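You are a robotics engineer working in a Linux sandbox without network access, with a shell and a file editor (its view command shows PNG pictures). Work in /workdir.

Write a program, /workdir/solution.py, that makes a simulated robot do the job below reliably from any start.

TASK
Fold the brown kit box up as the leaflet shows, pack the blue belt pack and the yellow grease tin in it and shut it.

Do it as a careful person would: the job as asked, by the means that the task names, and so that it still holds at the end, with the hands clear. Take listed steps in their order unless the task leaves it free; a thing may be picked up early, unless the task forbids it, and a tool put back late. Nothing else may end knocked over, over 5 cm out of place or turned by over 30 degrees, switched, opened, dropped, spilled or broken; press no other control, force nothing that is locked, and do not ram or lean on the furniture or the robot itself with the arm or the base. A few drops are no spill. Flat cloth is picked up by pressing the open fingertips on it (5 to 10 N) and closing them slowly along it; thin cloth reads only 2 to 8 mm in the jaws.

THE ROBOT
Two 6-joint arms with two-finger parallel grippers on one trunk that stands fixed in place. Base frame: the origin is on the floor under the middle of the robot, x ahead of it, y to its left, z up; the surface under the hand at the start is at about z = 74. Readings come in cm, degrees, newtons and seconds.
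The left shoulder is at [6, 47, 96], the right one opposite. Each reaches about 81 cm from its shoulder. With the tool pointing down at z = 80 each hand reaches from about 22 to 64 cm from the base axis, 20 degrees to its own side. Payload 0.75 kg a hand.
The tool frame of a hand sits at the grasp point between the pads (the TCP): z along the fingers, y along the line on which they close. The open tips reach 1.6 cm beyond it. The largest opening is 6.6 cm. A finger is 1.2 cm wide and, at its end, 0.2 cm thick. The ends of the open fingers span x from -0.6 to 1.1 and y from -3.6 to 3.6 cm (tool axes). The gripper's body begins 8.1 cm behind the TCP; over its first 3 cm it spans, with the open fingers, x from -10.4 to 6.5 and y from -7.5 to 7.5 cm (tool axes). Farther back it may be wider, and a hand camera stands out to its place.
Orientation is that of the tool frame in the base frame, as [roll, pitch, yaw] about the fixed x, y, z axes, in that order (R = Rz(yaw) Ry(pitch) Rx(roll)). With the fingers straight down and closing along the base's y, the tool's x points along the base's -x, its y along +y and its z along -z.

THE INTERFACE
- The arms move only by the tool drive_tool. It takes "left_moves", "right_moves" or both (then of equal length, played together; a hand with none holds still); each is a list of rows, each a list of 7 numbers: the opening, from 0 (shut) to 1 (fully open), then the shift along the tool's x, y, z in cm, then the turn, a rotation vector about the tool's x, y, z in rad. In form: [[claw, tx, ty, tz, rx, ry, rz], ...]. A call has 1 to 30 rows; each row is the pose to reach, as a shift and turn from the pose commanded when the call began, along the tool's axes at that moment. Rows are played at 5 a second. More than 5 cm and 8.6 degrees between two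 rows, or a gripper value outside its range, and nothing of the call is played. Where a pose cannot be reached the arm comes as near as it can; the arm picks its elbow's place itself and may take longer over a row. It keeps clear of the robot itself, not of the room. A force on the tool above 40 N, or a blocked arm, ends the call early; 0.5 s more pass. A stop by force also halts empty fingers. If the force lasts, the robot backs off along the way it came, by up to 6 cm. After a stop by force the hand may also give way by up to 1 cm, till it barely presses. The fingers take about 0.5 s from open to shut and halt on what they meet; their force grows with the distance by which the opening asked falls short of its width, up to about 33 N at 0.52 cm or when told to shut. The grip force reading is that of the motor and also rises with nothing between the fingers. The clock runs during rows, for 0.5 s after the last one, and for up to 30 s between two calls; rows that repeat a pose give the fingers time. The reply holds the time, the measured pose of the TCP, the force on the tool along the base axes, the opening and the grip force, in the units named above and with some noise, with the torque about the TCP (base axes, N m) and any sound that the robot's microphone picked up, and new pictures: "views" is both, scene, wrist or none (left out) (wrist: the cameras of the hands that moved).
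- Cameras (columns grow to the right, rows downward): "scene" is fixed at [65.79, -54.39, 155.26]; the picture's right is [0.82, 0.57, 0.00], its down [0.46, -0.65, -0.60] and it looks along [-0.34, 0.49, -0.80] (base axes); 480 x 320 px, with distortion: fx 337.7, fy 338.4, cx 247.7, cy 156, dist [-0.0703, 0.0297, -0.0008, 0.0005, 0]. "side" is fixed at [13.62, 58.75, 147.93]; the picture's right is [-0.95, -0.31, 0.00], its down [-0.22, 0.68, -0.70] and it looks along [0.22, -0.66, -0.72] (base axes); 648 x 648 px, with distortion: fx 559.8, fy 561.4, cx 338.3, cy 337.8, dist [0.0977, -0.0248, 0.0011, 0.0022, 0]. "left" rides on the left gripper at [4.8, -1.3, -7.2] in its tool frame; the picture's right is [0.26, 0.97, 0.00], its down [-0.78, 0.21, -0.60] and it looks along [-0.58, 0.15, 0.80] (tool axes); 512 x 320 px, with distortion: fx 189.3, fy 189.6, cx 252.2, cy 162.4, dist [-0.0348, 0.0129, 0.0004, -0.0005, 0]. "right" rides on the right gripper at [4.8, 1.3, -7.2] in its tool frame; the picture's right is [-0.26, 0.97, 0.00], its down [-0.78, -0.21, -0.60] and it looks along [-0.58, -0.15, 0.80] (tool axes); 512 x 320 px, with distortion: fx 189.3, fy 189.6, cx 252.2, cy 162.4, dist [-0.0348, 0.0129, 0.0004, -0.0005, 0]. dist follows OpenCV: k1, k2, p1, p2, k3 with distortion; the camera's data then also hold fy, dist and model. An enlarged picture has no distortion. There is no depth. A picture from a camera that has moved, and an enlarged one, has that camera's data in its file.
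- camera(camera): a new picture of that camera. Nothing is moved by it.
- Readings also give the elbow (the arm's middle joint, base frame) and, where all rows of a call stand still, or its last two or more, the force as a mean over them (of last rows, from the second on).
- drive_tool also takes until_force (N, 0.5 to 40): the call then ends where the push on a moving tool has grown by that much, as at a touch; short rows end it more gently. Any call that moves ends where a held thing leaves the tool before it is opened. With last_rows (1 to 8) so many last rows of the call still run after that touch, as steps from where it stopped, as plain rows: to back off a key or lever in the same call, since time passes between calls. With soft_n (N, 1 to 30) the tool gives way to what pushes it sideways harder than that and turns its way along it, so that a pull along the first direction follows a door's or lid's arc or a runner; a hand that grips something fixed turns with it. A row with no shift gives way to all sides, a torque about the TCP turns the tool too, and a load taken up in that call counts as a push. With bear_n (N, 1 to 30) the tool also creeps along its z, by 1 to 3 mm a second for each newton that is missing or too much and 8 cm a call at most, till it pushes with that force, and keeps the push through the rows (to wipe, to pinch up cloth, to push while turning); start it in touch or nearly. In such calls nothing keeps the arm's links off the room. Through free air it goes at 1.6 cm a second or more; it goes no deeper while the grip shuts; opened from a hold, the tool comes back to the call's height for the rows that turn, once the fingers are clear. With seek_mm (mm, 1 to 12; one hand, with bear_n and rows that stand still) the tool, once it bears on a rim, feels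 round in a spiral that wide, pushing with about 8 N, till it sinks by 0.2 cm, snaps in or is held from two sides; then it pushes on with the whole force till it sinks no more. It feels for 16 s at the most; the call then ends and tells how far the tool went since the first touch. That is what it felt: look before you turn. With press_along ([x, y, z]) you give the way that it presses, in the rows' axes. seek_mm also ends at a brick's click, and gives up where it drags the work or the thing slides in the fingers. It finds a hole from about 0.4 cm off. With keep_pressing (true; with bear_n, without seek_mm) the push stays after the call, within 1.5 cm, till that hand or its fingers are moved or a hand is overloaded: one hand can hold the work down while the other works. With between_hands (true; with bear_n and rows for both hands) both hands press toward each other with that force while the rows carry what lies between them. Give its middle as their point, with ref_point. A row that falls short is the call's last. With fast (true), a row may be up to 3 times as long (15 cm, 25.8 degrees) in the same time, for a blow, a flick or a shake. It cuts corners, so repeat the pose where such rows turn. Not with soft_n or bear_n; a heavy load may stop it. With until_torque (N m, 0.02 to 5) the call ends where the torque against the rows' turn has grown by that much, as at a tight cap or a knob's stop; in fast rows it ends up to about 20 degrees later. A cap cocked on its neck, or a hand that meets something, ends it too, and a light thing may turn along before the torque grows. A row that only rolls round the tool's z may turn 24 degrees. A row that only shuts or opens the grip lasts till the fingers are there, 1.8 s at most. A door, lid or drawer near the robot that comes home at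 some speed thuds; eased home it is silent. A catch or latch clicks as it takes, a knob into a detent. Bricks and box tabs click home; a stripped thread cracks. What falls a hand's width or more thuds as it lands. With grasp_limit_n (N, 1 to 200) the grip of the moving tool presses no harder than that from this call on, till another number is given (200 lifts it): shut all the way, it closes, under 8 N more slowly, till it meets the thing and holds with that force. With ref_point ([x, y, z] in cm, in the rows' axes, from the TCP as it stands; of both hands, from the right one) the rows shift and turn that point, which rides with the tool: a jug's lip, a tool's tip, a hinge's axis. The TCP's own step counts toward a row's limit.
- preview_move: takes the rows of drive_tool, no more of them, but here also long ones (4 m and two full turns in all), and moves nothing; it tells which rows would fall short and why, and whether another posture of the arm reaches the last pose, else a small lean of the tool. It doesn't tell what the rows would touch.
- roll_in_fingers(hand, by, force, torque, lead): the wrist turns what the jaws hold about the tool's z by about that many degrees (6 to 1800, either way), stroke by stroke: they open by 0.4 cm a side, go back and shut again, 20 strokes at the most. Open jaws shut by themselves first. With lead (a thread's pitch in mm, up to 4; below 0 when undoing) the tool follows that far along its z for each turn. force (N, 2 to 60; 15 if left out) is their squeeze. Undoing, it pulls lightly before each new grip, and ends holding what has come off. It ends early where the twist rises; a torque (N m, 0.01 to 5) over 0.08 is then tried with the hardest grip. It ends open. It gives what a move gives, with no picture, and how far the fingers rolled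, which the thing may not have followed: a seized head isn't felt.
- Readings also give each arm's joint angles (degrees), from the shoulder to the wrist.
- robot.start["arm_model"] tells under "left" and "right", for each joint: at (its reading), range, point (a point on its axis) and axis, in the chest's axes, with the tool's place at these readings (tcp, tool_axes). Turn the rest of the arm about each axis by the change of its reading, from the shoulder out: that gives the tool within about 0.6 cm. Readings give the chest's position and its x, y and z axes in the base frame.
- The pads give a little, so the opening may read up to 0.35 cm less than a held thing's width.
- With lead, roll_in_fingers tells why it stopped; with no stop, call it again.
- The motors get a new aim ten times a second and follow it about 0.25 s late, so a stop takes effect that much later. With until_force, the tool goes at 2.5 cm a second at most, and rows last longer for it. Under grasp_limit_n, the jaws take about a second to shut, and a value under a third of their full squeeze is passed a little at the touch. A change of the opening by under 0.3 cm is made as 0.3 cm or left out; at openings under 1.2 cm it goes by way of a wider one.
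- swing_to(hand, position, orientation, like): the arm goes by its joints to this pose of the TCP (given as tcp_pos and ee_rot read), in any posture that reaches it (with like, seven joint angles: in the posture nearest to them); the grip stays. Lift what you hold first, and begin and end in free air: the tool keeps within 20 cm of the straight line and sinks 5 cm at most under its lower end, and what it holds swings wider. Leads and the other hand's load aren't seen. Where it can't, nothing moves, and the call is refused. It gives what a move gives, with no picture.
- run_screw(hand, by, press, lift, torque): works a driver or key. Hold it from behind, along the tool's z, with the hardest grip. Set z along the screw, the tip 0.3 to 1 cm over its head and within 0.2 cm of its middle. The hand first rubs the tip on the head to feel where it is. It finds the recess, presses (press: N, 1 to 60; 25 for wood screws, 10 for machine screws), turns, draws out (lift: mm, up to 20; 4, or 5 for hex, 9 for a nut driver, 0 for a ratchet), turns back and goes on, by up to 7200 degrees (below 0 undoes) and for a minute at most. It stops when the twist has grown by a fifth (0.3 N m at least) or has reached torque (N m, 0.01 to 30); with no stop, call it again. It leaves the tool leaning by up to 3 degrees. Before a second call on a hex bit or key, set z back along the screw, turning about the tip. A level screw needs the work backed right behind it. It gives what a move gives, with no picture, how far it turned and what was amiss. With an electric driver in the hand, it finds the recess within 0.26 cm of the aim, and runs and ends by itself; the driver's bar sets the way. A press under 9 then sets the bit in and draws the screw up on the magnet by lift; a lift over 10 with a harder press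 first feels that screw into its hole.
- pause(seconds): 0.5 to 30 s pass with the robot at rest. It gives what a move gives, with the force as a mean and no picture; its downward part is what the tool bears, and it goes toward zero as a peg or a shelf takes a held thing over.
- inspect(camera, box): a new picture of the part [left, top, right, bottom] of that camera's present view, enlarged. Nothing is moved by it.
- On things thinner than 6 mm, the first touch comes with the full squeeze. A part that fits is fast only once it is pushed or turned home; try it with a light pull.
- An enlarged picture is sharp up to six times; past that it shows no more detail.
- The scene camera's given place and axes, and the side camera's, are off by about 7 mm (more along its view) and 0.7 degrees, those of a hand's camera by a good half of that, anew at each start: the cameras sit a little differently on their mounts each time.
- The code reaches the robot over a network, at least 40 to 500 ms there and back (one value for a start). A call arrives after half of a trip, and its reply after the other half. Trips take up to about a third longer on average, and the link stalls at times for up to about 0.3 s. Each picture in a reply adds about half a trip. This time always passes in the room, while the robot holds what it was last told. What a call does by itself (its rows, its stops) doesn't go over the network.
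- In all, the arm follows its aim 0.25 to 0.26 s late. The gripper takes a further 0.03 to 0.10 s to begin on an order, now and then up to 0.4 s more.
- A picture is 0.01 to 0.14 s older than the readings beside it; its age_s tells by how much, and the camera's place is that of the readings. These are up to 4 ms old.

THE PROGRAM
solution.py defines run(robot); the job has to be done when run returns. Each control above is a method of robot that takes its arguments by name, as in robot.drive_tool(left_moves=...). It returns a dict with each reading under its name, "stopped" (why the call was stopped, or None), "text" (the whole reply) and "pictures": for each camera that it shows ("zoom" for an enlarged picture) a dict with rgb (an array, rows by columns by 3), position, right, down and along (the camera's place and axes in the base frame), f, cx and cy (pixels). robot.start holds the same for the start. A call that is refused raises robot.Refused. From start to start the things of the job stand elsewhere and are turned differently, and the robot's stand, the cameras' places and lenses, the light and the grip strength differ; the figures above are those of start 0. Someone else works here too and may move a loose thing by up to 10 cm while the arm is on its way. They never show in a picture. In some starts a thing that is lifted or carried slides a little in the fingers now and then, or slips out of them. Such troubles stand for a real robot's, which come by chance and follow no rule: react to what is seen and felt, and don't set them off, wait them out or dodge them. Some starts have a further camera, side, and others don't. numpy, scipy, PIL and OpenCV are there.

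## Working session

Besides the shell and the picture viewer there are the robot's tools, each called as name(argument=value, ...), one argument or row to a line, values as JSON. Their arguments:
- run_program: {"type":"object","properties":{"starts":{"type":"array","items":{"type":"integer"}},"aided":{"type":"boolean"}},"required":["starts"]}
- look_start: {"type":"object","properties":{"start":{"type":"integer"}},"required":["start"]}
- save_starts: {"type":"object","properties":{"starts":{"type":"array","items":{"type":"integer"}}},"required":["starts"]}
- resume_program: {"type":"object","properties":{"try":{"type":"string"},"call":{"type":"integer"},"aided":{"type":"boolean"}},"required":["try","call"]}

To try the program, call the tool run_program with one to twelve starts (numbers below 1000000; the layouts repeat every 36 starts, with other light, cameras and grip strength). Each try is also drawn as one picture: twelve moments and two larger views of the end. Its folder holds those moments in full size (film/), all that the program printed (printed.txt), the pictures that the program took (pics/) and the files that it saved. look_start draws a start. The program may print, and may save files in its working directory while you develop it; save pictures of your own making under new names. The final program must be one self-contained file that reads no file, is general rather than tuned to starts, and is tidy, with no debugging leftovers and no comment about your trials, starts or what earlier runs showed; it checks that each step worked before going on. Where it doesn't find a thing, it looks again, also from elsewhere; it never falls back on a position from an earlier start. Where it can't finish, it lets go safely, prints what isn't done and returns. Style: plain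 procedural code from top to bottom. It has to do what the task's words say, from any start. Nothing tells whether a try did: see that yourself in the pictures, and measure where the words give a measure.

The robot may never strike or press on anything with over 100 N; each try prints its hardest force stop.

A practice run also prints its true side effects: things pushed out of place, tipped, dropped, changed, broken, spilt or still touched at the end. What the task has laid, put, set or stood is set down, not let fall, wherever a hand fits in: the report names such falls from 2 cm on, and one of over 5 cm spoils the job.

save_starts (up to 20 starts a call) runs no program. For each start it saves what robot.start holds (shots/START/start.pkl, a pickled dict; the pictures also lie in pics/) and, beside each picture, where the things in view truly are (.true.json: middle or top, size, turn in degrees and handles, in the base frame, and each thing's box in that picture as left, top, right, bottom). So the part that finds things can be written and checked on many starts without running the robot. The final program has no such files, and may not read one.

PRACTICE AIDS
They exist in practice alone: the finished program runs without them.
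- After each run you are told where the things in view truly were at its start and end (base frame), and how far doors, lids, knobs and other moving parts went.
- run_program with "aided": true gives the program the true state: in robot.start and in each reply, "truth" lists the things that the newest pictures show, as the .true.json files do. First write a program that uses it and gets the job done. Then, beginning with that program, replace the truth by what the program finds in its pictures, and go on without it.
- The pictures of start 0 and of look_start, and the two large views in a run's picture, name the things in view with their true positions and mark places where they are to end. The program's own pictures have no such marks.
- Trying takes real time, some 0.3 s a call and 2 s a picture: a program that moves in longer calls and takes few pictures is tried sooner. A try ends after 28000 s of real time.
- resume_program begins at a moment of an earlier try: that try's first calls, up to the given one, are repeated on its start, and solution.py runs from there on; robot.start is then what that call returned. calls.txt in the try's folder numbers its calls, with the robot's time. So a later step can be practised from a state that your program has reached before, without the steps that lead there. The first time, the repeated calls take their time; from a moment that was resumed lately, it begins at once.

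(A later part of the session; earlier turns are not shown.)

```bash
cd /workdir && cat src/f_look.py src/g_plan.py src/h_shift.py
```

```text
# ---------------------------------------------------------------- choosing where to look from

def attitudes(tilts, spins):
    """The tool's axes for fingers that lean from straight down by some angles, every way round."""
    return np.array([turn(np.radians(tilt) * rot_z(heading)[0]) @ DOWN @ rot_z(spin) for tilt in tilts
                     for heading in np.linspace(0, 2 * np.pi, 1 + tilt // 3, endpoint=False)
                     for spin in np.linspace(0, 2 * np.pi, spins, endpoint=False)])


VIEWING = attitudes((0, 14, 28), 10)


def vantages(hand, eyes):
    """For each of some places, the postures in free air that put a hand's camera there."""
    card = raised(card_points())
    for eye in eyes:
        q = inverse(hand, eye - VIEWING @ now.arm[hand].camera.at, VIEWING)
        q = q[np.isfinite(joint_cost(q))]
        q = q[free_gap(hand, q, 1, card) > 3] if len(q) else q
        if len(q):
            yield eye, q


def shown(hand, eye, q, points):
    """Which points a hand's camera would show from each of some postures."""
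    other = now.arm[OTHER[hand]]
    pixels = project(now.arm[hand].camera.cam, (points - eye) @ camera_pose(hand, q)[1])
    clear = cv2.erode(past_fingers(hand, OPENING), np.ones((15, 15)))
    return sample(clear, pixels, 0) * in_sight(eye, points, balls(OTHER[hand], other.q, other.grip))


def telling_spots(eye, name, angle):
    """The spots on the table that would look different from an eye if a crease had another angle."""
    differing = silhouette(eye, now.angles, 0.7) != silhouette(eye, {**now.angles, name: angle}, 0.7)
    return np.argwhere(differing.T[..., None]) * 0.7 - (REACH, REACH, 0)


def box_views(hand, name=None):
    """Postures for a look at the box, and how well each would tell its pose and the angle of one crease."""
    R, t = box_axes()
    postures, merits = [np.zeros((0, 6))], [np.zeros(0)]
    for eye, q in vantages(hand, grid(range(-12, 13, 6), range(-14, 29, 7), (25, 33)) @ R.T + t):
        _, _, points, out = outline(in_box(eye), now.angles)
        seen = shown(hand, eye, q, points @ R.T + t)
        pulls = np.c_[out, (points[:, 0] * out[:, 1] - points[:, 1] * out[:, 0]) / 12]
        pulls *= (np.where(points[:, 2] < 1, 25, 12) / length(points - in_box(eye)))[:, None]
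        merit = np.log(np.linalg.eigvalsh(np.einsum("vp,pi,pj->vij", seen, pulls, pulls))[:, 0] + 0.1)
        if name:
            angle = now.angles[name]
            areas = [shown(hand, eye, q, telling_spots(in_box(eye), name, other) @ R.T + t).sum(1) / 2
                     for other in ((angle - 15, 0) if angle > 15 else (angle + 20, angle + 60))]
            merit += 1.5 * np.log(0.5 + np.min(areas, 0).clip(0, 15))
        postures.append(q)
        merits.append(merit - 0.5 * joint_cost(q))
    return np.vstack(postures), np.concatenate(merits)


def thing_views(hand, thing):
    """Postures for a look at a loose thing, the better the more nearly from above."""
    centre = vec(*thing.pose[:2], TABLE + 1)
    ring = centre + grid((-1, 0, 1), (-1, 0, 1), (0,)) * (thing.size / 2 + 1) @ rot_z(thing.pose[2]).T
    postures, merits = [np.zeros((0, 6))], [np.zeros(0)]
    for eye, q in vantages(hand, centre + grid(range(-18, 13, 6), range(-18, 19, 6), (21, 28))):
        postures.append(q)
        merits.append(shown(hand, eye, q, ring).sum(1) - length(eye - centre) / 5 - 0.5 * joint_cost(q))
    return np.vstack(postures), np.concatenate(merits)


def pictures_from(views, count):
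    """Take pictures from the best of some postures of either hand, each time from somewhere else."""
    views = {hand: (q, merits - 0.25 * length(q - now.arm[hand].q)) for hand, (q, merits) in views.items() if len(q)}
    for _ in range(count if views else 0):
        hand = max(views, key=lambda h: views[h][1].max())
        q, merits = views[hand]
        card = raised(card_points())
        best = np.argsort(-merits)[:60]
        best = best[free_gap(hand, q[best], 1, card) > 2]
        if len(best):
            travel(hand, q[best[0]], 1, rest=3)
            yield shoot(hand)
        merits -= 3 * np.exp(-length(q - now.arm[hand].q) / 0.5) + (len(best) == 0)


# ---------------------------------------------------------------- keeping track of the work

def free_hands():
    return [hand for hand in HANDS if not now.arm[hand].hold]


def read_box(shot, name, margin):
    """Update the box's pose and creases from a picture, if it bears them out. A named crease may be far
    from what is expected, and has to be told by some margin."""
    before, better_by = (now.box, now.angles), margin
    for far in (3, 12):
        now.box = search(shot, before[0], far)
        for _ in range(2 if name else 1):
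            if name:
                shape, better_by = guess_shape(shot, name, before[1])
                now.angles = {**now.angles, **shape}
            loose = [crease for crease, angle in now.angles.items() if angle != 0 and crease not in now.locked]
            fit = fit_outline(shot, now.box, (1, 1, 0.15, 0.25, 0.25, 3), loose)
            now.box = pose_of(fit)
        if fit.share > 0.7 and fit.count > 35 and better_by >= margin:
            now.angles = fit.angles
            for thing in now.things:
                seen = spot_thing(shot, thing.name)
                if seen and length(seen.pose[:2] - thing.pose[:2]) > 2:
                    thing.pose = seen.pose
            return True
        now.box, now.angles = before
    return False


def look_at_box(name=None):
    """See where the box is and how it is folded, from more places if need be."""
    for count, margin in ((2, 5), (3, 4), (4, -np.inf)):
        views = {hand: box_views(hand, name) for hand in free_hands()}
        if any(read_box(shot, name, margin) for shot in pictures_from(views, count)):
            return
        for hand in HANDS:
            retire(hand)
    raise Trouble("the box can't be made out")


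def look_at_thing(thing):
    """See where a loose thing is: from close by, or else in a new look round."""
    def find(shots):
        for shot in shots:
            seen = spot_thing(shot, thing.name)
            if seen:
                thing.pose = seen.pose
                return True
        return False

    for _ in range(2):
        expected = thing.pose
        views = {hand: thing_views(hand, thing) for hand in free_hands()}
        if not (find(pictures_from(views, 3)) or find(look_round(0)) or find(look_round(1))):
            raise Trouble("the %s can't be found" % thing.name)
        if length(thing.pose[:2] - expected[:2]) < 3:
            return


# ---------------------------------------------------------------- the first look round

def look_round(attempt):
    """Pictures of the whole table from high over it."""
    for hand in HANDS:
        let_go(hand)
        travel(hand, rest_joints(hand, z=107), 1)
    for hand in HANDS[::-1]:
        s, aside = SIGN[hand], (0, 7, -7)[attempt]
        for x, y, tilt, heading, spin in ((26, 28, 0, 0, 0), (35, 27, 18, 0, -25), (30, 14, 32, 0, 0),
                                          (34, 6, 15, 40, 10), (28, 10, 0, 0, 40)):
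            R = turn(np.radians(tilt) * rot_z(np.radians(s * heading - 90))[:, 0]) @ DOWN @ rot_z(np.radians(s * spin))
            travel(hand, inverse(hand, vec(x + abs(aside) / 2, -s * (y + aside), 109), R), 1, rest=3)
            yield shoot(hand)
        travel(hand, rest_joints(hand, z=107), 1)


def fit_blank(shots, pose, far):
    fits = [fit_outline(shot, search(shot, pose, far) if far else pose, (2, 2, 1.5, 3, 3, 3)) for shot in shots]
    return [fit for fit in fits if fit.share > 0.75 and fit.count > 45]


def find_blank(shots):
    """Find the flat blank anywhere in reach, and which of its ends is the lid."""
    middle, turns = vec(38, 5, 0), np.radians(np.arange(0, 360, 5))
    scores = sum(maximum_filter(score, (3, 5, 5), mode=("wrap", "nearest", "nearest")) + 0.2 * score
                 for score in (matches(shot, middle, turns, 26) for shot in shots))
    first = best_match(scores, middle, turns)
    second = best_match(scores * (np.cos(middle[2] + turns - first[2]) < -0.9)[:, None, None], middle, turns)
    now.box, fits = max(((pose, fit_blank(shots, pose, 6)) for pose in (first, second)),
                        key=lambda found: sum(fit.count for fit in found[1]))
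    return fits


def calibrate(fits):
    """Find the joints' offsets, the cameras' true places and the blank's pose that agree with all pictures."""
    seen = []
    for fit in fits:
        eye, axes = viewpoint(fit.shot)
        lever = np.eye(6)
        lever[:3, 3:] = np.radians(np.cross((eye - fit.origin) @ fit.axes, np.eye(3)).T)
        spread = np.linalg.inv(fit.information) + lever @ np.diag(np.repeat((0.05, 0.15), 3) ** 2) @ lever.T
        seen.append((fit.shot, (fit.origin - eye) @ axes, axes.T @ fit.axes, np.linalg.inv(np.linalg.cholesky(spread))))
    doubt = np.tile(np.r_[np.radians(np.full(6, 2)), 0.25, 0.25, 0.7, np.radians(np.full(3, 0.4))], 2)

    def misses(x):
        R, t = box_axes(now.box + x[24:])
        errors = dict(zip(HANDS, (x[:24] * doubt).reshape(2, 12)))
        rows = [x[:24]]
        for shot, origin, blank, weight in seen:
            eye, axes = camera_pose(shot.hand, shot.q + errors[shot.hand][:6], errors[shot.hand][6:])
            rows.append(weight @ np.r_[(eye + axes @ origin - t) @ R, np.degrees(rotvec_of(R.T @ axes @ blank))])
        return np.concatenate(rows)

    x = least_squares(misses, least_squares(misses, np.zeros(27)).x, loss="soft_l1", f_scale=2).x
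    now.box = now.box + x[24:]
    for hand, error in zip(HANDS, (x[:24] * doubt).reshape(2, 12)):
        arm = now.arm[hand]
        arm.q = arm.q + error[:6] - arm.offset
        arm.offset, arm.camera.error = error[:6], error[6:]


def close_pictures(hand, taken):
    """Pictures of the blank from postures that differ as much as can be."""
    q, merits = box_views(hand)
    q = q[merits > merits.max() - 1.3] if len(q) else q
    chosen = [shot.q for shot in taken if shot.hand == hand] + [now.arm[hand].q]
    for _ in range(6 if len(q) else 0):
        chosen.append(q[cdist(q * (2, 2, 2, 1, 1.5, 0.7), np.array(chosen) * (2, 2, 2, 1, 1.5, 0.7)).min(1).argmax()])
    left, shots = chosen[-6:], []
    while left:
        travel(hand, left.pop(np.argmin(length(np.array(left) - now.arm[hand].q))), 1, rest=3)
        shots.append(shoot(hand))
    retire(hand)
    return shots


def survey():
    """Find the blank, the leaflet, the table's edge and the two things, and calibrate the arms on the blank."""
    for attempt in range(3):
        shots = list(look_round(attempt))
        fits = find_blank(shots)
        if {fit.shot.hand for fit in fits} != set(HANDS):
            continue
        calibrate(fits)
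        now.leaflet = find_leaflet(shots, 2.5)
        for hand in HANDS:
            shots += close_pictures(hand, shots)
        calibrate(fit_blank(shots, now.box, 3))
        fits = fit_blank(shots, now.box, 0)
        if len(fits) < 12 or max(length(fit.origin - box_axes()[1]) for fit in fits) > 1.5:
            continue
        calibrate(fits)
        now.leaflet = None
        sightings = [[seen for seen in (spot_thing(shot, name) for shot in shots) if seen] for name in SIZES]
        if all(sightings):
            now.things = [min(seen, key=lambda thing: thing.slant) for seen in sightings]
            now.leaflet = find_leaflet(shots, 0.6)
            now.edge = find_table_edge(shots)
            return
    raise Trouble("the blank and the things to pack can't be made out")

# ---------------------------------------------------------------- finding room for both hands

HOLD_FORCE = 18
HOLDING = attitudes((0, 15, 30, 43), 8)
FLOOR_PLACES = grid((-6, -3, 0, 3, 6), (-5.5, -2, 2, 5.5))
LID_PLACES = grid((-6, -3, 0, 3, 6), (16.5, 19.5, 22.5, 25))
FRONT_PLACES = grid((-6, 0, 6), (-10.3,))


def stop(tip, R, grip, side=0, push=(0, 0, 0), bends=None):
    """A place for a fingertip, with the tool's axes and a force to exert, all in the box frame.
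    The stops that tell how the card is bent at that moment are the ones checked for room."""
    return SimpleNamespace(tip=vec(*tip), R=R, grip=grip, side=side, push=vec(*push), bends=bends)


def in_world(s, pose=None):
    R, t = box_axes(pose)
    tcp = s.tip - s.R @ (TIP + vec(0, s.side * s.grip * OPENING / 2, 0))
    return t + R @ tcp, R @ s.R, s.grip, R @ s.push


def tip_drop(R):
    """How far a fingertip's lowest corner lies under its middle."""
    return 0.62 * abs(R[2, 0]) + 0.1 * abs(R[2, 1]) + 0.04


def bundle(ways, cards):
    """Ways (cost, stops) as arrays, with what it costs each hand to pass the card at each checked stop."""
    keys = [[s for s in stops if s.bends is not None] for _, stops in ways]
    tip, R, grip, side, push = (np.array([[getattr(s, field) for s in stops] for stops in keys])
                                for field in ("tip", "R", "grip", "side", "push"))
    tcp = tip - R @ TIP - R[..., 1] * (side * grip * OPENING / 2)[..., None]
    costs = {}
    for hand in HANDS:
        centres = hand_balls(hand, tcp, R, grip)
        gaps = [card_gap(centres[:, k], *trees) for k, trees in enumerate(cards)]
        costs[hand] = vec(*(cost for cost, _ in ways)) + tightness(np.min(gaps, 0), 2)
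    return SimpleNamespace(stops=[stops for _, stops in ways], costs=costs, tip=tip, tcp=tcp, R=R, grip=grip, push=push)


def holds_on(places, force=HOLD_FORCE):
    """Ways in which shut fingers may press on the card; staying where a hand presses already is the cheapest."""
    ways = [(0.5 * np.arccos(-R[2, 2]), [stop((x, y, CARD + tip_drop(R)), R, 0, 0, -force * UP, {})])
            for x, y in places for R in HOLDING]
    held = [now.arm[hand].hold for hand in HANDS if now.arm[hand].hold]
    return ways + [(-0.5, [s]) for s in held if length(places - s.tip[:2]).min() < 1]


def make_job(name, ways, holds, state):
    """A piece of work for one hand while the other holds the card, with the creases as in state.
    Each help by that other hand comes with the checked stops of the work during which it is given."""
    bends = [s.bends for s in ways[0][1] if s.bends is not None]
    points = [card_points({**state, **bent}) for bent in bends]
    cards = [(raised(all_of_it), raised(card_points({**state, **bent}, bent))) for all_of_it, bent in zip(points, bends)]
    around = [(raised(np.vstack(points)),)] * sum(s.bends is not None for s in holds[0][1])
    work = bundle(ways, cards)
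    for plan in now.failed:  # a way that has failed, and those much like it, are less welcome
        if plan.job.name == name:
            work.costs[plan.hand] += 0.5 * np.exp(-4 * np.abs(work.R - work.R[plan.index]).max((1, 2, 3)))
    return SimpleNamespace(name=name, work=work, helps=[(bundle(holds, around), slice(None))], card=np.vstack(points)[::3])


def table_gap(points):
    return points @ now.edge.axes[:, 0] - now.edge.distance


def rate(hand, ways, pose, things, limit=np.inf):
    """The ways that a hand can take with the box at a pose, cheapest first: index, cost and the balls swept."""
    R, t = box_axes(pose)
    index = np.flatnonzero(ways.costs[hand] < limit)
    q = inverse(hand, ways.tcp[index] @ R.T + t, R @ ways.R[index])
    cost = ways.costs[hand][index] + joint_cost(q).max(1)
    keep = (cost < limit) & (np.abs(np.diff(q, axis=1)).max((1, 2), initial=0) < 1.5)
    index, q, cost = index[keep], q[keep], cost[keep]
    swept, tips = balls(hand, q, ways.grip[index]), ways.tip[index] @ R.T + t
    cost += tightness(room_gap(swept, things).min(1), 2)
    cost += np.where(tips[..., 2] < TABLE + 1, tightness(table_gap(tips) + 1, 3), 0).max(1)
    order = np.argsort(cost)[:np.sum(cost < limit)]
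    index, q = index[order], q[order]
    pushing = np.argmax(length(ways.push[0]))  # the robot keeps clear of itself where its arms are told to be
    told = q[:, pushing] + joint_torques(hand, q[:, pushing], ways.push[index, pushing] @ R.T) / STIFFNESS
    return index, cost[order], np.concatenate([swept[order], balls(hand, told, ways.grip[index, pushing])[:, None]], 1)


def card_room(points, pose):
    """The cost of having card at these points of the box frame, for the leaflet and the plate."""
    R, t = box_axes(pose)
    points = points @ R.T + t
    under_plate = np.hypot(np.maximum(points[:, 0] - PLATE[0], 0), np.maximum(PLATE[1] - 2.5 - points[:, 2], 0))
    return 0.5 * tightness(min(leaflet_gap(points).min() + 0.5, under_plate.min() - 1), 2.5)


def choose(job, pose, things, limit=np.inf):
    """The best hand and way for a job, and the best ways for the other hand to help."""
    best = SimpleNamespace(job=job, cost=limit, hand=None)
    base = card_room(job.card, pose)
    for hand in HANDS:
        works = rate(hand, job.work, pose, things, best.cost - base)
        if len(works[0]) == 0:
            continue
        rated = [rate(OTHER[hand], ways, pose, things, best.cost - base - works[1][0]) for ways, _ in job.helps]
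        for i, cost, swept in list(zip(*works))[:12]:
            total, helps = base + cost, []
            for (ways, during), (index, costs, held) in zip(job.helps, rated):
                twist = np.cross(job.work.tip[i] - ways.tip[index[:400], :1], job.work.push[i])[:, during, 2]
                costs = costs[:400] + np.abs(twist).max(1, initial=0) / 50
                near = np.flatnonzero(total + costs < best.cost)
                if len(near) == 0:
                    break
                costs = costs[near] + tightness(arm_gap(held[near], swept[during]).min(1) - 1.5, 3)
                total, helps = total + costs.min(), helps + [ways.stops[index[near[costs.argmin()]]]]
            if total < best.cost and len(helps) == len(rated):
                best = SimpleNamespace(job=job, cost=total, hand=hand, index=i, stops=job.work.stops[i], swept=swept,
                                       helps=helps)
    return best


def approach(hand, s, above=1.5):
    p, R, grip, _ = in_world(s)
    q = inverse(hand, p + UP * above, R)
    if np.isnan(q).any():
        raise Trouble("the %s hand can't reach" % hand)
    travel(hand, q, grip)


def follow(hand, stops, pace=0.8, **options):
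    play({hand: line(hand, [in_world(s) for s in stops], pace)}, **options)


def bearing(hand, push=(0, 0, 0)):
    """Rows for the holding hand to bear down, and to push sideways as well."""
    arm = now.arm[hand]
    return line(hand, [(*forward(hand, arm.q), arm.grip, way(*(arm.hold.push + push)))])


def touch_down(hand, s):
    """Set the fingers lightly on a place; tell whether they came to rest at its height."""
    approach(hand, s)
    follow(hand, [stop(s.tip, s.R, 0, 0, -2 * UP)], 0.6)
    now.arm[hand].hold = s
    return abs(tip_at(hand)[2] - s.tip[2]) < 0.55


def take_hold(plan):
    """Have the other hand hold the card for a plan; tell whether it does so where it should."""
    holder, s = OTHER[plan.hand], plan.helps[0][0]
    if now.arm[holder].hold is s and length(tip_at(holder) - s.tip) < 1:
        follow(holder, [s], rest=0)
        return True
    let_go(holder)
    retire(plan.hand)
    landed = touch_down(holder, s)
    if landed:
        play({holder: bearing(holder)})
    else:
        retire(holder)
    before = world(*s.tip)
    look_at_box()
    return landed and now.arm[holder].hold is s and length(world(*s.tip) - before) < 1

# ---------------------------------------------------------------- sliding the box

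DRAG_FORCE = 11
EASY = 2.6  # for a plan that costs more, the box is first slid to a better place
SPAN = vec(1, 1, 22)  # how far the card's ends go for each change of its pose


def slide_is_clear(rim, goal, things):
    """Whether the card gets to a pose without nearing the leaflet, a loose thing or the table's edge."""
    def gaps(pose):
        R, t = box_axes(pose)
        points = rim @ R.T + t
        return vec(leaflet_gap(points).min(), table_gap(t) - 8, *(thing_gap(thing, points).min() for thing in things))

    allowed = np.minimum(gaps(now.box) - 0.2, 1.3)
    return all((gaps(pose) >= allowed).all() for pose in np.linspace(goal, now.box, 8)[:-1])


def best_pose(jobs, things):
    """The pose within a straight slide at which the first job can be done and the next ones are easiest."""
    square = np.pi * np.round(now.box[2] / np.pi)
    poses = grid(range(27, 55, 3), range(-20, 21, 4), square + np.radians(np.arange(-84, 85, 12)))
    efforts = length((poses - now.box) * SPAN) / 20
    rim = folded(RIM_PANEL, RIM, now.angles)[::2, 0]
    best = SimpleNamespace(cost=np.inf, pose=None)
    for total, pose in zip(np.sort(efforts), poses[np.argsort(efforts)]):
        if total >= best.cost or not slide_is_clear(rim, pose, things):
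            continue
        first = choose(jobs[0], pose, things, min(2 * EASY, 1 + (best.cost - total) / 2))
        total += 2 * max(0, first.cost - 1) if first.hand else np.inf
        for job in jobs[1:]:
            if total < best.cost:
                total += max(0, choose(job, pose, things, EASY).cost - 1) * 0.6
        if total < best.cost:
            best = SimpleNamespace(cost=total, pose=pose, plan=first)
    return best


def drag_holds(goal):
    """Places far apart at which both hands can press on the card all the way to a pose, or None."""
    places = [places for name, places in (("floor", FLOOR_PLACES), ("back", LID_PLACES), ("front", FRONT_PLACES))
              if now.angles[name] < 8 and not (name == "floor" and now.packed)]
    if not places:
        return None
    ways = bundle(holds_on(np.vstack(places), DRAG_FORCE), [(raised(card_points()),)])
    options = []
    for hand in HANDS:
        costs = np.full((3, len(ways.stops)), np.inf)
        swept = np.zeros((3, len(ways.stops), len(RADII), 3))
        for k, pose in enumerate(np.linspace(now.box, goal, 3)):
            index, costs_there, swept_there = rate(hand, ways, pose, now.things, 3)
            costs[k, index], swept[k, index] = costs_there, swept_there[:, 0]
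        index = np.argsort(costs.max(0))[:400]
        options.append((index, costs.max(0)[index], swept[:, index]))
    (lefts, left_costs, left_swept), (rights, right_costs, right_swept) = options
    best = 8, None
    for k, left in enumerate(lefts):
        total = left_costs[k] + right_costs + 25 / (length(ways.tip[rights, 0] - ways.tip[left, 0]) + 0.1)
        near = np.flatnonzero(total < best[0])
        if len(near):
            gaps = np.min([arm_gap(ones[near], other[k]) for ones, other in zip(right_swept, left_swept)], 0)
            total = total[near] + tightness(gaps - 1.5, 3)
            if total.min() < best[0]:
                best = total.min(), {"left": ways.stops[left][0], "right": ways.stops[rights[near[total.argmin()]]][0]}
    return best[1]


def drag(holds, goal):
    """Press on the card with both hands and slide it to a pose."""
    for hand in HANDS:
        retire(hand)
    if all(touch_down(hand, s) for hand, s in holds.items()):
        poses = np.linspace(now.box, goal, int(length((goal - now.box) * SPAN) / 0.8) + 2)
        paths = {}
        for hand, s in holds.items():
            places = [in_world(s, pose) for pose in poses]
            ahead = 0.45 * DRAG_FORCE * unit(places[-1][0] - places[0][0] + 1e-6)
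            paths[hand] = line(hand, places[:1] + [(p, R, grip, push + ahead) for p, R, grip, push in places])
        play(paths, rest=2)
        now.box = goal
    for hand in HANDS:
        let_go(hand)
    look_at_box()


def slide_box(goal):
    """Slide the box to a pose, in as many legs as it takes."""
    for hand in HANDS:
        let_go(hand)
    for _ in range(6):
        far = length((goal - now.box) * SPAN)
        if far < 1.8:
            return
        legs = (now.box + (goal - now.box) * share * min(1, 18 / far) for share in (1, 0.5, 0.25))
        holds, leg = next(((holds, leg) for leg in legs for holds in [drag_holds(leg)] if holds), (None, None))
        if not holds:
            return
        drag(holds, leg)
```

```bash
cd /workdir && cat src/i_fold.py src/j_pack.py
```

```text
# ---------------------------------------------------------------- raising walls, wings and the flap

PRISE_FORCE, PRESS_FORCE = 12, 24
SKEWS = (0, 12, -12, 24, -24, 36, -36, 46, -46)
FOLDS = {"side": (170, 82), "wing": (166, 84), "flap": (130, 62), "top": (120, 30)}  # how far to bend; least rest


def along_edge(out, skew, side, lean):
    """Axes for a hand whose fingers close across an edge, with the finger on one side outermost:
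    tilted along the edge by skew, and outward by lean."""
    skew, lean = np.radians([skew, lean])
    down = -np.sin(lean) * out - np.cos(lean) * UP
    return frame(np.cos(skew) * down + np.sin(skew) * vec(-out[1], out[0], 0),
                 side * (np.cos(lean) * out - np.sin(lean) * UP))


def spoke(out, angle):
    return out * np.cos(np.radians(angle)) + UP * np.sin(np.radians(angle))


def hinge(name):
    """The foot of a crease's middle, the way out from it, and how far out the edge lies that it is lifted by."""
    panel = PANELS["inner" if name == "top" else name]
    return panel.pivot * (1, 1, 0), panel.out, ((panel.outline - panel.pivot[:2]) @ panel.out[:2]).max()


def prise_stops(name, shift, R, side):
    """The outer finger comes down on the table and slides against a flat panel's edge."""
    root, out, width = hinge(name)
    root = root + shift * PANELS[name].axis + UP * tip_drop(R)
    return [stop(root + out * (width + 0.8) + 0.3 * UP, R, 1, side, bends={}),
            stop(root + out * (width + 0.8), R, 1, side, -2.5 * UP),
            stop(root + out * width, R, 1, side, -6 * out - 2 * UP),
            stop(root + width * spoke(out, 20), R, 1, side, -PRISE_FORCE * out, {name: 20}),
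            stop(root + width * spoke(out, 60), R, 1, side, bends={name: 60})]


def crease_stops(name, shift, R, side):
    """The outer finger gets under a lifted panel and turns it well past upright, since card springs back."""
    def at(radius, angle, rise, push=(0, 0, 0), bends=None):
        return stop(root + radius * spoke(out, angle) + UP * rise, R, 1, side, push, bends)

    (root, out, width), most = hinge(name), FOLDS[kind(name)][0]
    root = root + shift * PANELS[name].axis + UP * tip_drop(R)
    stops = [at(width + 0.9, 0, 0.35, bends={name: 20})]
    stops += [at(width, a, -1.4, -3 * out, {name: a} if a == 90 else None) for a in range(20, 91, 14)]
    stops += [at(width - 1.6, a, 0.6 * np.sin(np.radians(a - 90)), a / 30 * spoke(out, a + 90),
                 {name: a} if a == most else None) for a in np.linspace(90, most, 6)[1:]]
    return stops + [at(width, most - 25, 0.6), at(width, min(115, most - 25), 2.2, bends={name: 90})]


def panel_job(name, state):
    out = PANELS[name].out
    shifts = -out[0] * vec(1, 3) if name in WINGS else (0, -3, 3)
    ways = [(abs(skew) / 90 + abs(shift) / 15 + (lean > 7) * 0.15 + (second != 10) * 0.2,
             prise_stops(name, shift, along_edge(out, skew, side, lean), side)
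             + crease_stops(name, shift, along_edge(out, skew, side, second), side))
            for shift, skew, side, (lean, second) in product(shifts, SKEWS, (1, -1), ((7, 10), (7, 0), (14, 10), (14, 22)))]
    places = LID_PLACES if "lid" in chain(name) else FLOOR_PLACES
    return make_job(name, ways, holds_on(places), state)


def prise_once(hand, name, stops, top):
    """Press a fingertip against a panel's edge and lift it by friction; tell how high it got."""
    (_, out, width), R, side, holder = hinge(name), stops[0].R, stops[0].side, OTHER[hand]

    def at(angle, facing, lift):
        press = PRISE_FORCE * np.interp(facing, (45, 75), (1, 0.3))
        return stop(root + width * spoke(out, angle), R, 1, side,
                    lift * spoke(out, facing + 90) - press * spoke(out, 0.9 * facing))

    play({hand: line(hand, [in_world(s) for s in stops[:2]], 0.5)}, rest=0)
    play({hand: line(hand, [in_world(stops[2])], 0.5), holder: bearing(holder, 3 * out)})
    start, held = tip_at(hand, side) - width * out, tip_at(holder)
    root, angle = start, 0
    arc = [at(0, 0, -1)] + [at(a, a, a / 4) for a in (4, 8, 12)]
    for _ in range(9):
        counter = 0.75 * PRISE_FORCE * out * np.cos(np.radians(angle))
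        play({hand: line(hand, [in_world(s) for s in arc], 0.6), holder: bearing(holder, counter)}, rest=0)
        here, root = tip_at(hand, side), start + out * np.clip((tip_at(holder) - held) @ out, -2, 0)
        along, high = (here - root) @ out, here[2] - root[2]
        if np.hypot(along, high) < width - 1:
            break
        angle = np.degrees(np.arctan2(high, along))
        if angle > top - 4:
            break
        arc = [at(min(angle + ahead, top), angle + 0.7 * ahead, 3.5) for ahead in (5, 10, 15)]
    clear = stops[0].tip + 0.2 * out + UP * (high + 0.3)
    back = [in_world(stop(p, R, 1, side)) for p in (here + 0.3 * (clear - here), clear)]
    play({hand: line(hand, back), holder: bearing(holder)}, rest=0)
    return angle


def prise(plan, top):
    """Bring the hand to a panel's edge, and lift that if it lies flat; tell whether there is room under it."""
    lifted = sum(now.angles[name] for name in chain("inner" if plan.job.name == "top" else plan.job.name)) > 14
    approach(plan.hand, plan.stops[5 * lifted], 1.2)
    return lifted or any(prise_once(plan.hand, plan.job.name, plan.stops, top) > 0.65 * top for _ in range(3))


def push_home(hand, s, rounds):
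    """Push on, harder or softer, till the finger has got to a stop."""
    arm, ahead = now.arm[hand], unit(s.push)
    for _ in range(rounds):
        short = (s.tip - tip_at(hand, s.side)) @ ahead
        play({hand: [step(arm.q, arm.grip, arm.push + np.clip(3 * short, -2, 3) * way(*ahead))]}, rest=1)


def raise_panel(plan):
    """Lift a panel and crease it; tell whether it stands as it should."""
    hand, name, least = plan.hand, plan.job.name, FOLDS[kind(plan.job.name)][1]
    if prise(plan, 56):
        follow(hand, plan.stops[5:-2], 0.7)
        push_home(hand, plan.stops[-3], 4)
        follow(hand, plan.stops[-2:], rest=0)
        now.angles.update({name: least + 8, **ears_of(name, -32)})
    look_at_box(name)
    return now.angles[name] >= least


# ---------------------------------------------------------------- turning the ears in

def ear_stops(name, state, lean, side):
    """Take an ear between the pads and turn it round its crease. Past square the jaws are eased to a fork,
    so that the hand needn't turn all the way and may lean."""
    def radial(angle):
        return vec(-s * np.sin(np.radians(angle)), end * np.cos(np.radians(angle)), 0)

    def at(angle, width, rise=0, push=0, bends=None):
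        heading = np.clip(angle, 10, 125)
        across = radial(heading + 90)
        tilt = np.radians(lean * np.clip((angle - 100) / 40, 0, 1))
        R = frame(np.sin(tilt) * across - np.cos(tilt) * UP, -side * across)
        tip = vec(9.15 * s, 7.32 * end, 2.9 + rise) + 3.9 * radial(angle) + 0.6 * radial(heading)
        if angle > 100:
            return stop(tip - across * CARD / 2, R, width / OPENING, side, push * radial(angle + 90), bends)
        return stop(tip, R, width / OPENING, 0, push * across, bends)

    (_, s, end), first = name, state[name]
    stops = [at(first, 5.5, 3.5, bends={}), at(first, 5.5, bends={name: first}), at(max(first, 10), 0)]
    stops += [at(max(a, first), 0, 0, 1.5, {name: a} if a in (50, 100) else None) for a in (25, 50, 75, 100)]
    stops += [at(115, 1.4, 0, 1.5), at(132, 1.4, 0, 2), at(150, 1.4, 0, 2.5, {name: 150, ("side", s): 90})]
    return stops + [at(120, 1.4), at(92, 1.4), at(92, 0),
                    at(92, 0, -1.2), at(90, 2, -1.2), at(90, 2, 3.5, bends={name: 90})]


def ear_job(name, state):
    ways = [(lean / 40, ear_stops(name, state, lean, side)) for lean, side in product((0, 14), (1, -1))]
    return make_job(name, ways, holds_on(FLOOR_PLACES), state)


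def turn_ear(plan):
    """Turn an ear in; tell whether the pads felt it both before and after."""
    hand, name, stops = plan.hand, plan.job.name, plan.stops
    approach(hand, stops[0], 0.1)
    follow(hand, stops[:3], rest=3)
    felt = jaws(hand) > 0.08
    if felt:
        follow(hand, stops[3:10], 0.7)
        push_home(hand, stops[9], 3)
        follow(hand, stops[10:13], 0.7, rest=3)
        felt = jaws(hand) > 0.08
        follow(hand, stops[13:], rest=0)
        now.angles[name] = 83 if felt else 50
    else:
        follow(hand, stops[1::-1], rest=0)
        now.angles[name] = 50
    look_at_box(None if felt else name)
    return felt


# ---------------------------------------------------------------- the front wall and its roll

def lift_stops(R):
    """Pinch the upright inner wall, and carry it round the front wall's crease and part of the way back."""
    def at(angle, width, push=0, rise=0, bend=None):
        tip = vec(0, -7.66, 3.9 + rise + tip_drop(R)) + 5.3 * spoke(-BACK, angle)
        return stop(tip, R, width / OPENING, 0, push * spoke(-BACK, angle + 90), bend and rolled(angle, bend))

    return ([at(0, 0, bend=90)] + [at(a, 0, 3) for a in (15, 30, 45, 60, 75)]
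            + [at(90, 0, 4, bend=5), at(72, 0), at(55, 0), at(55, 2), at(55, 2, rise=3.5, bend=40)])


def lift_job(name, state):
    ways = [(abs(skew) / 90 + (lean > 7) * 0.15,
             prise_stops(name, 0, along_edge(-BACK, skew, side, lean), side)
             + crease_stops(name, 0, along_edge(-BACK, skew, side, 5), side)[:-2]
             + lift_stops(along_edge(-BACK, skew, side, 0)))
            for skew, side, lean in product(SKEWS, (1, -1), (7, 14))]
    return make_job(name, ways, holds_on(FLOOR_PLACES), {**state, "front": 0})


def lift_front(plan):
    """Raise the front wall by its inner wall; tell whether it stays up enough for fingers to get under it."""
    hand, lifting = plan.hand, plan.stops[-11:]
    if prise(plan, 72):
        follow(hand, plan.stops[5:-11] + lifting[:1], 0.7, rest=3)
        now.angles.update(rolled(0, 60))
        if jaws(hand) > 0.08:
            follow(hand, lifting[1:], 0.7, rest=0)
            now.angles.update(rolled(40, 42))
        else:
            follow(hand, [stop(lifting[0].tip + UP * rise, lifting[0].R, 0.3) for rise in (0, 4)], rest=0)
    look_at_box("front")
    return now.angles["front"] > 22


def roll_stops(state, x, skew, side):
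    """Roll the inner wall over the ears with one fingertip, and hold the double wall loosely between the pads."""
    def at(y, z, width, lean=0, push=(0, 0), bends=None):
        R = along_edge(-BACK, skew, side, lean)
        return stop((x, y, z + tip_drop(R)), R, width / OPENING, -side, (0, *push), bends)

    def on_wall(front, bend, radius=3.4, width=6, lean=24, off=0, checked=False):
        normal = spoke(-BACK, front + bend + 90)
        tip = vec(0, -7.66, 0) + 5.9 * spoke(-BACK, front) + radius * spoke(-BACK, front + bend) - (0.35 + off) * normal
        return at(*tip[1:], width, lean, np.clip(bend / 30, 0, 3) * normal[1:] * (off == 0),
                  rolled(front, bend) if checked else None)

    front, bend = (state["front"], state["top"] + state["inner"]) if state["front"] > 10 else (40, 40)
    stops = [on_wall(front, bend, off=1.8, checked=True)]
    stops += [on_wall(*angles) for angles in np.linspace((front, bend), (82, max(bend, 60)), 4)]
    stops += [on_wall(82, max(bend, 80)), on_wall(82, max(bend, 100), 3.6, checked=True), on_wall(85, 120, 3.9, 5.8, 12),
              on_wall(88, 138, 4.1, 4.4, 4), on_wall(90, 152, 4.2, 3.2, 0)]
    return stops + [at(-5.2, 0.8, 3, push=(0, -2)), at(-6.3, 0.7, 1.6, push=(-1, -2)),
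                    at(-6.95, 0.7, 0.75, push=(0, -1), bends=rolled(90, 180)),
                    at(-6.3, 0.8, 2.2), at(-6.3, 7, 2.2, bends=rolled(90, 180))]


def roll_job(name, state):
    """While one hand holds the rolled wall, the other presses on its top, best with the fingertips across it."""
    ways = [(abs(skew) / 60 + abs(x) / 20, roll_stops(state, x, skew, side))
            for x, skew, side in product((0, 4, -4), SKEWS[:5], (1, -1))]
    job = make_job(name, ways, holds_on(FLOOR_PLACES), state)
    presses = [(0.3 * np.arccos(-R[2, 2]) + R[1, 2] ** 2 + 0.5 * (1 - abs(R[1, 0])),
                [stop((x, -7.25, 5.6 + tip_drop(R)), R, 0, 0, -PRESS_FORCE * UP, {})])
               for x in (-7, -4, 4, 7) for R in HOLDING]
    shut = {**state, **rolled(90, 180)}
    job.helps.append((bundle(presses, [(raised(card_points(shut)), raised(card_points(shut, ["front", *SIDES])))]), [2]))
    return job


def press_tabs(plan):
    """Press on the rolled wall's top with the other hand, first while the wall is held and then as it is let go."""
    presser, press = OTHER[plan.hand], plan.helps[1][0]
    let_go(presser)
    approach(presser, press)
    follow(presser, [stop(press.tip, press.R, 0, 0, -4 * UP)], 0.5)
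    if tip_at(presser)[2] > press.tip[2] - 0.6:
        follow(presser, [press], rest=2)
    follow(plan.hand, plan.stops[13:14], rest=2)
    follow(presser, [stop(press.tip + UP * rise, press.R, 0) for rise in (0, 2.5)], rest=0)


def lock_front(plan):
    """Push the front wall upright and roll the inner wall in; tell whether both tabs clicked home."""
    hand, stops = plan.hand, plan.stops
    now.clicks = 0
    approach(hand, stops[0], 0.1)
    follow(hand, stops[:8], 0.7)
    for k in (8, 9, 10):
        if tip_at(hand, stops[0].side)[2] > stops[k - 1].tip[2] + 1.8:
            follow(hand, stops[k - 2::-1], rest=0)
            break
        follow(hand, stops[k:k + 1], 0.7)
    else:
        follow(hand, stops[11:13], 0.7, rest=3)
        now.angles.update(rolled(90, 180))
        press_tabs(plan)
        follow(hand, stops[14:], rest=0)
    if now.clicks >= 2:
        now.locked = [name for name in PANELS if kind(name) in ("front", "top", "inner", "side")]
        now.locked += [("ear", s, -1) for s in (1, -1)]
        now.angles.update(dict.fromkeys(now.locked, 90))
    else:
        now.angles.update(rolled(50, 100))
    look_at_box(None if now.locked else "front")
    return bool(now.locked)

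# ---------------------------------------------------------------- carrying the loose things

GRIP_SKEWS = (0, 14, -14, 28, -28, 42, -42)
RELEASE = 5.9  # how far the jaws open to let a thing go


def pose_in_box(pose):
    return vec(*in_box(vec(*pose[:2], TABLE))[:2], pose[2] - now.box[2])


def grasps(thing, poses, floor, width):
    """For each hand and skew, the cheapest way down to a thing that lies in one of some poses of the box frame."""
    def stops(x, y, heading, skew):
        R = along_edge(rot_z(heading)[:, 1], skew, 1, 0)
        tip = vec(x, y, floor + tip_drop(R)) + 0.9 * R[:, 2] * (1, 1, 0)
        return [stop(tip + UP * height, R, width / OPENING, bends={}) for height in (8.5 - floor, 0.3)]

    headings = np.radians(np.arange(0, 360, 180 if thing.size[0] > OPENING else 20))
    options = list(product(poses, headings, GRIP_SKEWS))
    ways = bundle([(abs(skew) / 80, stops(x, y, yaw + heading, skew)) for (x, y, yaw), heading, skew in options],
                  [(raised(card_points()),)] * 2)
    others = [other for other in now.things if other is not thing]
    return {(hand, options[i][2]): SimpleNamespace(cost=cost, stops=ways.stops[i], pose=options[i][0])
            for hand in HANDS for i, cost in list(zip(*rate(hand, ways, now.box, others)[:2]))[::-1]}


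def plan_carry(thing, targets, floor):
    """The hand, the way to take a thing and the way to set it down level in one of some poses; or None."""
    picks, puts = grasps(thing, [pose_in_box(thing.pose)], 0, OPENING), grasps(thing, targets, floor, RELEASE)
    best = min(picks.keys() & puts.keys(), key=lambda key: (picks[key].cost + puts[key].cost, key), default=None)
    return best and (best[0], picks[best], puts[best])


def carry(thing, targets, floor):
    """Take a thing and set it down in one of some poses; tell whether it stayed in the fingers till then."""
    def holding():
        return abs(jaws(hand) - (thing.size[1] - 0.2)) < 0.6

    def gripping(s, push=0):
        return stop(s.tip, s.R, 0, 0, -push * UP)

    hand, pick, put = plan_carry(thing, targets, floor)
    retire(OTHER[hand])
    approach(hand, pick.stops[0], 0)
    follow(hand, pick.stops, rest=2)
    if tip_at(hand)[2] - pick.stops[1].tip[2] < 0.9:
        follow(hand, [gripping(pick.stops[1])], rest=4)
    held = holding()
    if held:
        others, now.things = now.things, [other for other in now.things if other is not thing]
        try:
            follow(hand, [gripping(pick.stops[0])], 1.2, carrying=True)
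            play({hand: route(hand, inverse(hand, *in_world(gripping(put.stops[0]))[:2]), 0)}, carrying=True)
            follow(hand, [gripping(put.stops[1], 2)], rest=2, carrying=True)
            held = holding()
        except Trouble:
            held = False
        now.things = others
    p, R = forward(hand, now.arm[hand].q)
    height = put.stops[0].tip[2] - tip_at(hand)[2]
    play({hand: line(hand, [(p, R, RELEASE / OPENING)])}, rest=3)
    play({hand: line(hand, [(p + UP * max(height, 0), R, RELEASE / OPENING)])}, rest=0)
    if held:
        thing.pose = vec(*world(*put.pose[:2], 0)[:2], put.pose[2] + now.box[2])
    return held


def free_places(thing, keep_clear):
    """Poses in the box frame, nearest to the robot's middle, where a thing can lie away from some points."""
    spots = grid(range(24, 60, 3), range(-42, 43, 3), (TABLE,))
    R, t = box_axes()
    taken = np.vstack([keep_clear, card_points() @ R.T + t])
    free = cKDTree(taken[:, :2]).query(spots[:, :2])[0] > thing.size[0] / 2 + 4
    free &= (table_gap(spots) > 6) & (leaflet_gap(spots) > 9)
    free &= ((spots @ now.edge.axes >= now.edge.low) & (spots @ now.edge.axes <= now.edge.high))[:, :2].all(1)
    for other in now.things:
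        free &= thing_gap(other, spots) > (8 if other is not thing else 1)
    spots = sorted(spots[free], key=lambda spot: length(spot - (38, 0, TABLE)) + 0.5 * length(spot[:2] - thing.pose[:2]))
    return [pose_in_box(vec(x, y, yaw)) for x, y, _ in spots[:10] for yaw in np.radians((0, 45, 90, 135))]


def set_aside(thing, keep_clear):
    """Put a thing on a free place of the table; tell whether that worked."""
    for _ in range(3):
        look_at_thing(thing)
        places = free_places(thing, keep_clear)
        if not (places and plan_carry(thing, places, 0)):
            return False
        if carry(thing, places, 0):
            return True
    return False


def lies_inside(thing):
    x, y, yaw = pose_in_box(thing.pose)
    half = np.abs(rot_z(yaw)) @ thing.size / 2 if thing.size[0] > OPENING else thing.size / 2
    return abs(x) + half[0] < 10 and abs(y) + half[1] < 8.4


def pack(thing):
    """Put a thing on the box's floor, in the half that is free, and see that it lies there."""
    for _ in range(7):
        look_at_thing(thing)
        if lies_inside(thing):
            now.packed.append(thing.name)
            return
        taken = [np.sign(pose_in_box(other.pose)[0]) for other in now.things if other.name in now.packed]
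        targets = [vec(3.6 * s, 0.4, np.pi / 2) for s in (1, -1) if s not in taken]
        if plan_carry(thing, targets, CARD):
            carry(thing, targets, CARD)
        elif not set_aside(thing, np.zeros((0, 3))):
            break
    raise Trouble("the %s can't be put in the box" % thing.name)
```

```bash
cd /workdir && cat src/k_lid.py src/l_run.py; cat dev/y1.py dev/y2.py
```

```text
# ---------------------------------------------------------------- shutting the lid

LID_REACH = 19.75  # from the back wall's foot to the flap's fold, when flat
SWING = ((14, 0), (22, 2), (30, 5), (42, 7), (54, 8), (66, 9), (78, 10), (90, 11),
         (90, 24), (90, 36), (90, 48), (90, 58))  # the back wall's and the lid's creases on the way


def under_lid(R, back, lid, depth, force=1.0, checked=False):
    """Shut fingers behind the lid, some way down from the flap's fold. While the lid is flatter than
    the fingers lean, it is their side that carries the fold."""
    A, t = placements({**now.angles, "back": back, "lid": lid})["lid"]
    if back + lid < 63:
        tip = A @ vec(0, 27.36, 0) + t + 0.3 * BACK + depth * turn(vec(np.radians(21), 0, 0)) @ R[:, 2]
    else:
        tip = A @ vec(0, 27.36 - depth, -0.25) + t
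    return stop(tip, R, 0, 0, force * spoke(BACK, back + lid + 90), {"back": back, "lid": lid} if checked else None)


def lid_stops(skew, side):
    """The lid is lifted by the flap's fold till it stays up a little; then the fingers get under it and swing it."""
    R, under = along_edge(BACK, skew, side, 20), along_edge(BACK, skew, side, 48)
    root = vec(0, 7.65, tip_drop(R))
    stops = [stop(root + BACK * (LID_REACH + 1.8) + 0.3 * UP, R, 1, side, bends={"flap": 90}),
             stop(root + BACK * (LID_REACH + 0.8), R, 1, side, -2.5 * UP),
             stop(root + BACK * LID_REACH, R, 1, side, -5 * BACK - 2 * UP)]
    stops += [stop(root + LID_REACH * spoke(BACK, a), R, 1, side, bends={"back": a}) for a in (35, 70)]
    stops += [stop((0, 31, 2), under, 0, bends={"back": 20})]
    stops += [under_lid(under, back, lid, np.interp(back, (22, 90), (4.2, 3.6)), min(lid, 1), lid in (8, 24, 58))
              for back, lid in SWING]
    return stops + [under_lid(under, 90, lid, 3.6, 2, lid == 78) for lid in (66, 70, 74, 78, 90)]


def guide_stops(skew, side, lean):
    """The other hand holds the box by its front wall, then steers the flap in behind that wall."""
    R = along_edge(-BACK, skew, side, lean)
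    path = [(-7.6, 5.9, 0), (-9, 7, 0), (-9, 8.8, 0), (-5.6, 8.8, 3), (-6, 7.9, 3), (-6.2, 7.2, 3), (-6.4, 6.6, 3),
            (-6.5, 6.3, 3), (-9, 7, 0)]
    return ([stop((0, -7.4, 5.6 + tip_drop(R)), R, 0, 0, (0, 6, -HOLD_FORCE), {})]
            + [stop((0, y, z), R, 0, 0, (0, push, 0), {} if y == -5.6 else None) for y, z, push in path])


def lid_job(name, state):
    ways = [(abs(skew) / 40, lid_stops(skew, side)) for skew, side in product(SKEWS[:5], (1, -1))]
    holds = [(abs(skew) / 60 + (lean > 30) * 0.2, guide_stops(skew, side, lean))
             for skew, side, lean in product(SKEWS[:7], (1, -1), (30, 40))]
    job = make_job(name, ways, holds, state)
    job.helps[0][0].costs = dict.fromkeys(HANDS, vec(*(cost for cost, _ in holds)))  # these fingers are meant to touch
    return job


def lift_lid(hand, stops):
    """Lift the flat lid by friction on the flap's fold till the back wall's crease gives, and let it down again."""
    def at(angle, press, lift=0):
        return stop(root + LID_REACH * spoke(BACK, angle), R, 1, side,
                    lift * spoke(BACK, angle + 90) - press * spoke(BACK, angle))

    R, side = stops[0].R, stops[0].side
    approach(hand, stops[0], 1.2)
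    follow(hand, stops[:3], 0.5)
    root = tip_at(hand, side) - LID_REACH * BACK
    for angles in ((0,), (1, 2, 3, 5), (8, 12, 16), (20, 25, 30), (36, 42, 48), (54, 60, 66, 70)):
        follow(hand, [at(a, np.interp(a, (8, 30, 60), (8, 4, 1.5)), min(a / 2, 1.3) - (a == 0)) for a in angles], rest=0)
    clear = root + (LID_REACH + 1) * spoke(BACK, 17)
    follow(hand, [at(a, 2) for a in np.linspace(66, 20, 9)] + [stop(clear + d, R, 1, side) for d in (0, vec(0, 1, 7))])
    now.angles["back"] = 20
    look_at_box("back")


def shut_lid(plan):
    """Swing the lid over, steer its flap in and press it down; tell whether it stays shut."""
    hand, guide = plan.hand, OTHER[plan.hand]
    if now.angles["back"] < 13:
        lift_lid(hand, plan.stops)
    if now.angles["back"] < 13 or not now.arm[guide].hold:
        return False
    passed = sum(back + lid < now.angles["back"] + now.angles["lid"] - 22 for back, lid in SWING[:-3])
    swing, closing = plan.stops[6 + passed:18], plan.stops[18:]
    entry = stop(swing[0].tip + 7 * BACK, swing[0].R, 0)
    approach(hand, entry, 0.5)
    follow(hand, [entry] + swing, 1.0)
    now.arm[guide].hold = None
    follow(guide, plan.helps[0][1:5], 0.5)
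    for lowering, steering in zip(closing, plan.helps[0][5:9]):
        play({hand: line(hand, [in_world(lowering)], 0.5), guide: line(guide, [in_world(steering)], 0.5)})
    follow(guide, plan.helps[0][9:])
    follow(hand, closing[-1:], 0.5)
    push_home(hand, closing[-1], 2)
    down = tip_at(hand)[2] - closing[-1].tip[2] < 0.7
    follow(hand, [stop(closing[-1].tip + 3 * UP, closing[-1].R, 0)], 0.3)
    now.angles.update(back=90, lid=90, flap=90)
    retire(guide)
    look_at_box("lid")
    return down and now.angles["lid"] > 84 and now.angles["back"] > 82

# ---------------------------------------------------------------- the whole job

# For each kind of crease: how the work is planned, how it is done, and the angle that it leaves.
WORK = {"side": (panel_job, raise_panel, 88), "ear": (ear_job, turn_ear, 83), "top": (lift_job, lift_front, 42),
        "front": (roll_job, lock_front, 90), "wing": (panel_job, raise_panel, 90),
        "flap": (panel_job, raise_panel, 75), "lid": (lid_job, shut_lid, 90)}


def jobs_for(names, later=()):
    """Jobs for some creases as the card is now, and for later ones as it will be by then."""
    jobs = [WORK[kind(name)][0](name, now.angles) for name in names]
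    state = {**now.angles, **{name: WORK[kind(name)][2] for name in names}}
    for name in later:
        jobs.append(WORK[kind(name)][0](name, state))
        state[name] = WORK[kind(name)][2]
    return jobs


def make_room(jobs):
    """Slide the box to where the next jobs are easier; loose things that bar every such place are set aside."""
    loose = [thing.name for thing in now.things if thing.name not in now.packed]
    for aside in [[]] + [[name] for name in loose] + [loose]:
        best = best_pose(jobs, [thing for thing in now.things if thing.name in loose and thing.name not in aside])
        if best.pose is not None:
            break
    else:
        return
    swept = best.plan.swept.reshape(-1, 3)
    needed = [card_points() @ R.T + t for R, t in map(box_axes, np.linspace(now.box, best.pose, 4))]
    needed = np.vstack(needed + [swept[swept[:, 2] < TABLE + 5]])
    if all(set_aside(thing, needed) for thing in now.things if thing.name in aside):
        slide_box(best.pose)


def next_plan(names, later=()):
    """A plan for the easiest of some creases; the box is moved first if none of them is easy where it is."""
    for limit in (EASY, 1.5 * EASY, 3 * EASY, np.inf):
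        jobs = jobs_for(names)
        plan = min((choose(job, now.box, now.things, limit) for job in jobs), key=lambda plan: plan.cost)
        if plan.hand:
            return plan
        if np.isfinite(limit):
            make_room(jobs_for(names, later))
    raise Trouble("there is no room to work on the %s" % kind(names[0]))


def fold(names, later=()):
    """Fold some creases, the easiest first, each till it is seen or felt to be done."""
    names, name, troubled, now.failed = list(names), names[0], False, []
    for _ in range(len(names) + 7):
        plan = None
        try:
            if troubled:
                look_at_box(name)
            plan = next_plan(names, later)
            name, troubled = plan.job.name, False
            if not take_hold(plan):
                continue
            if WORK[kind(name)][1](plan):
                names.remove(name)
        except Trouble as trouble:
            print("Trying again, since", trouble)
            troubled = True
        if not names:
            return
        if plan and name in names:
            now.failed.append(plan)
    raise Trouble("the %s won't fold" % kind(name))


def pack_things():
    next_plan(["lid"])
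    for hand in HANDS:
        let_go(hand)
    for thing in now.things:
        pack(thing)


def run(robot):
    now.robot, now.reading = robot, robot.start
    now.arm = {hand: SimpleNamespace(offset=np.zeros(6), hold=None) for hand in HANDS}
    now.angles = dict.fromkeys(PANELS, 0.0)
    now.box, now.leaflet, now.things, now.packed, now.locked, now.clicks = np.zeros(3), None, [], [], [], 0
    for hand in HANDS:
        note_camera(hand, robot.start["pictures"][hand])
        take_over(hand)
    steps = [("finding the blank and the things", survey),
             ("raising the sides", fold, SIDES, EARS + ["top", "front"]),
             ("turning the ears in", fold, EARS, ["top", "front"]),
             ("raising the front wall", fold, ["top"], ["front"]),
             ("locking the front wall", fold, ["front"]),
             ("raising the lid's wings and flap", fold, WINGS + ["flap"], ["lid"]),
             ("packing", pack_things),
             ("shutting the lid", fold, ["lid"])]
    try:
        while steps:
            steps[0][1](*steps[0][2:])
            steps.pop(0)
        print("The box is folded, packed and shut.")
    except (Trouble, robot.Refused) as trouble:
        print("Stopped, since %s. Not done: %s." % (trouble, ", ".join(step[0] for step in steps)))
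    for hand in HANDS:
        try:
            retire(hand)
        except (Trouble, robot.Refused) as trouble:
            print("The %s hand stays where it is, since %s." % (hand, trouble))
verbose('lock_front','LS RS LF RF FW WT IW')
_fold=fold
def fold(names,later=()):
    if names==['front']:
        plan=next_plan(names)
        if not(take_hold(plan) and lock_front(plan)): raise Trouble('end')
    else: _fold(names,later)
verbose('lock_front','LS RS LF RF FW WT IW')
def exp():
    look_at_box('front'); log(angs(),'|',mine())
    plan=next_plan(['front']); log(plan.helps[1][0].tip,plan.helps[1][0].R[:,2],plan.helps[1][0].R[:,0]); take_hold(plan) and lock_front(plan)
```

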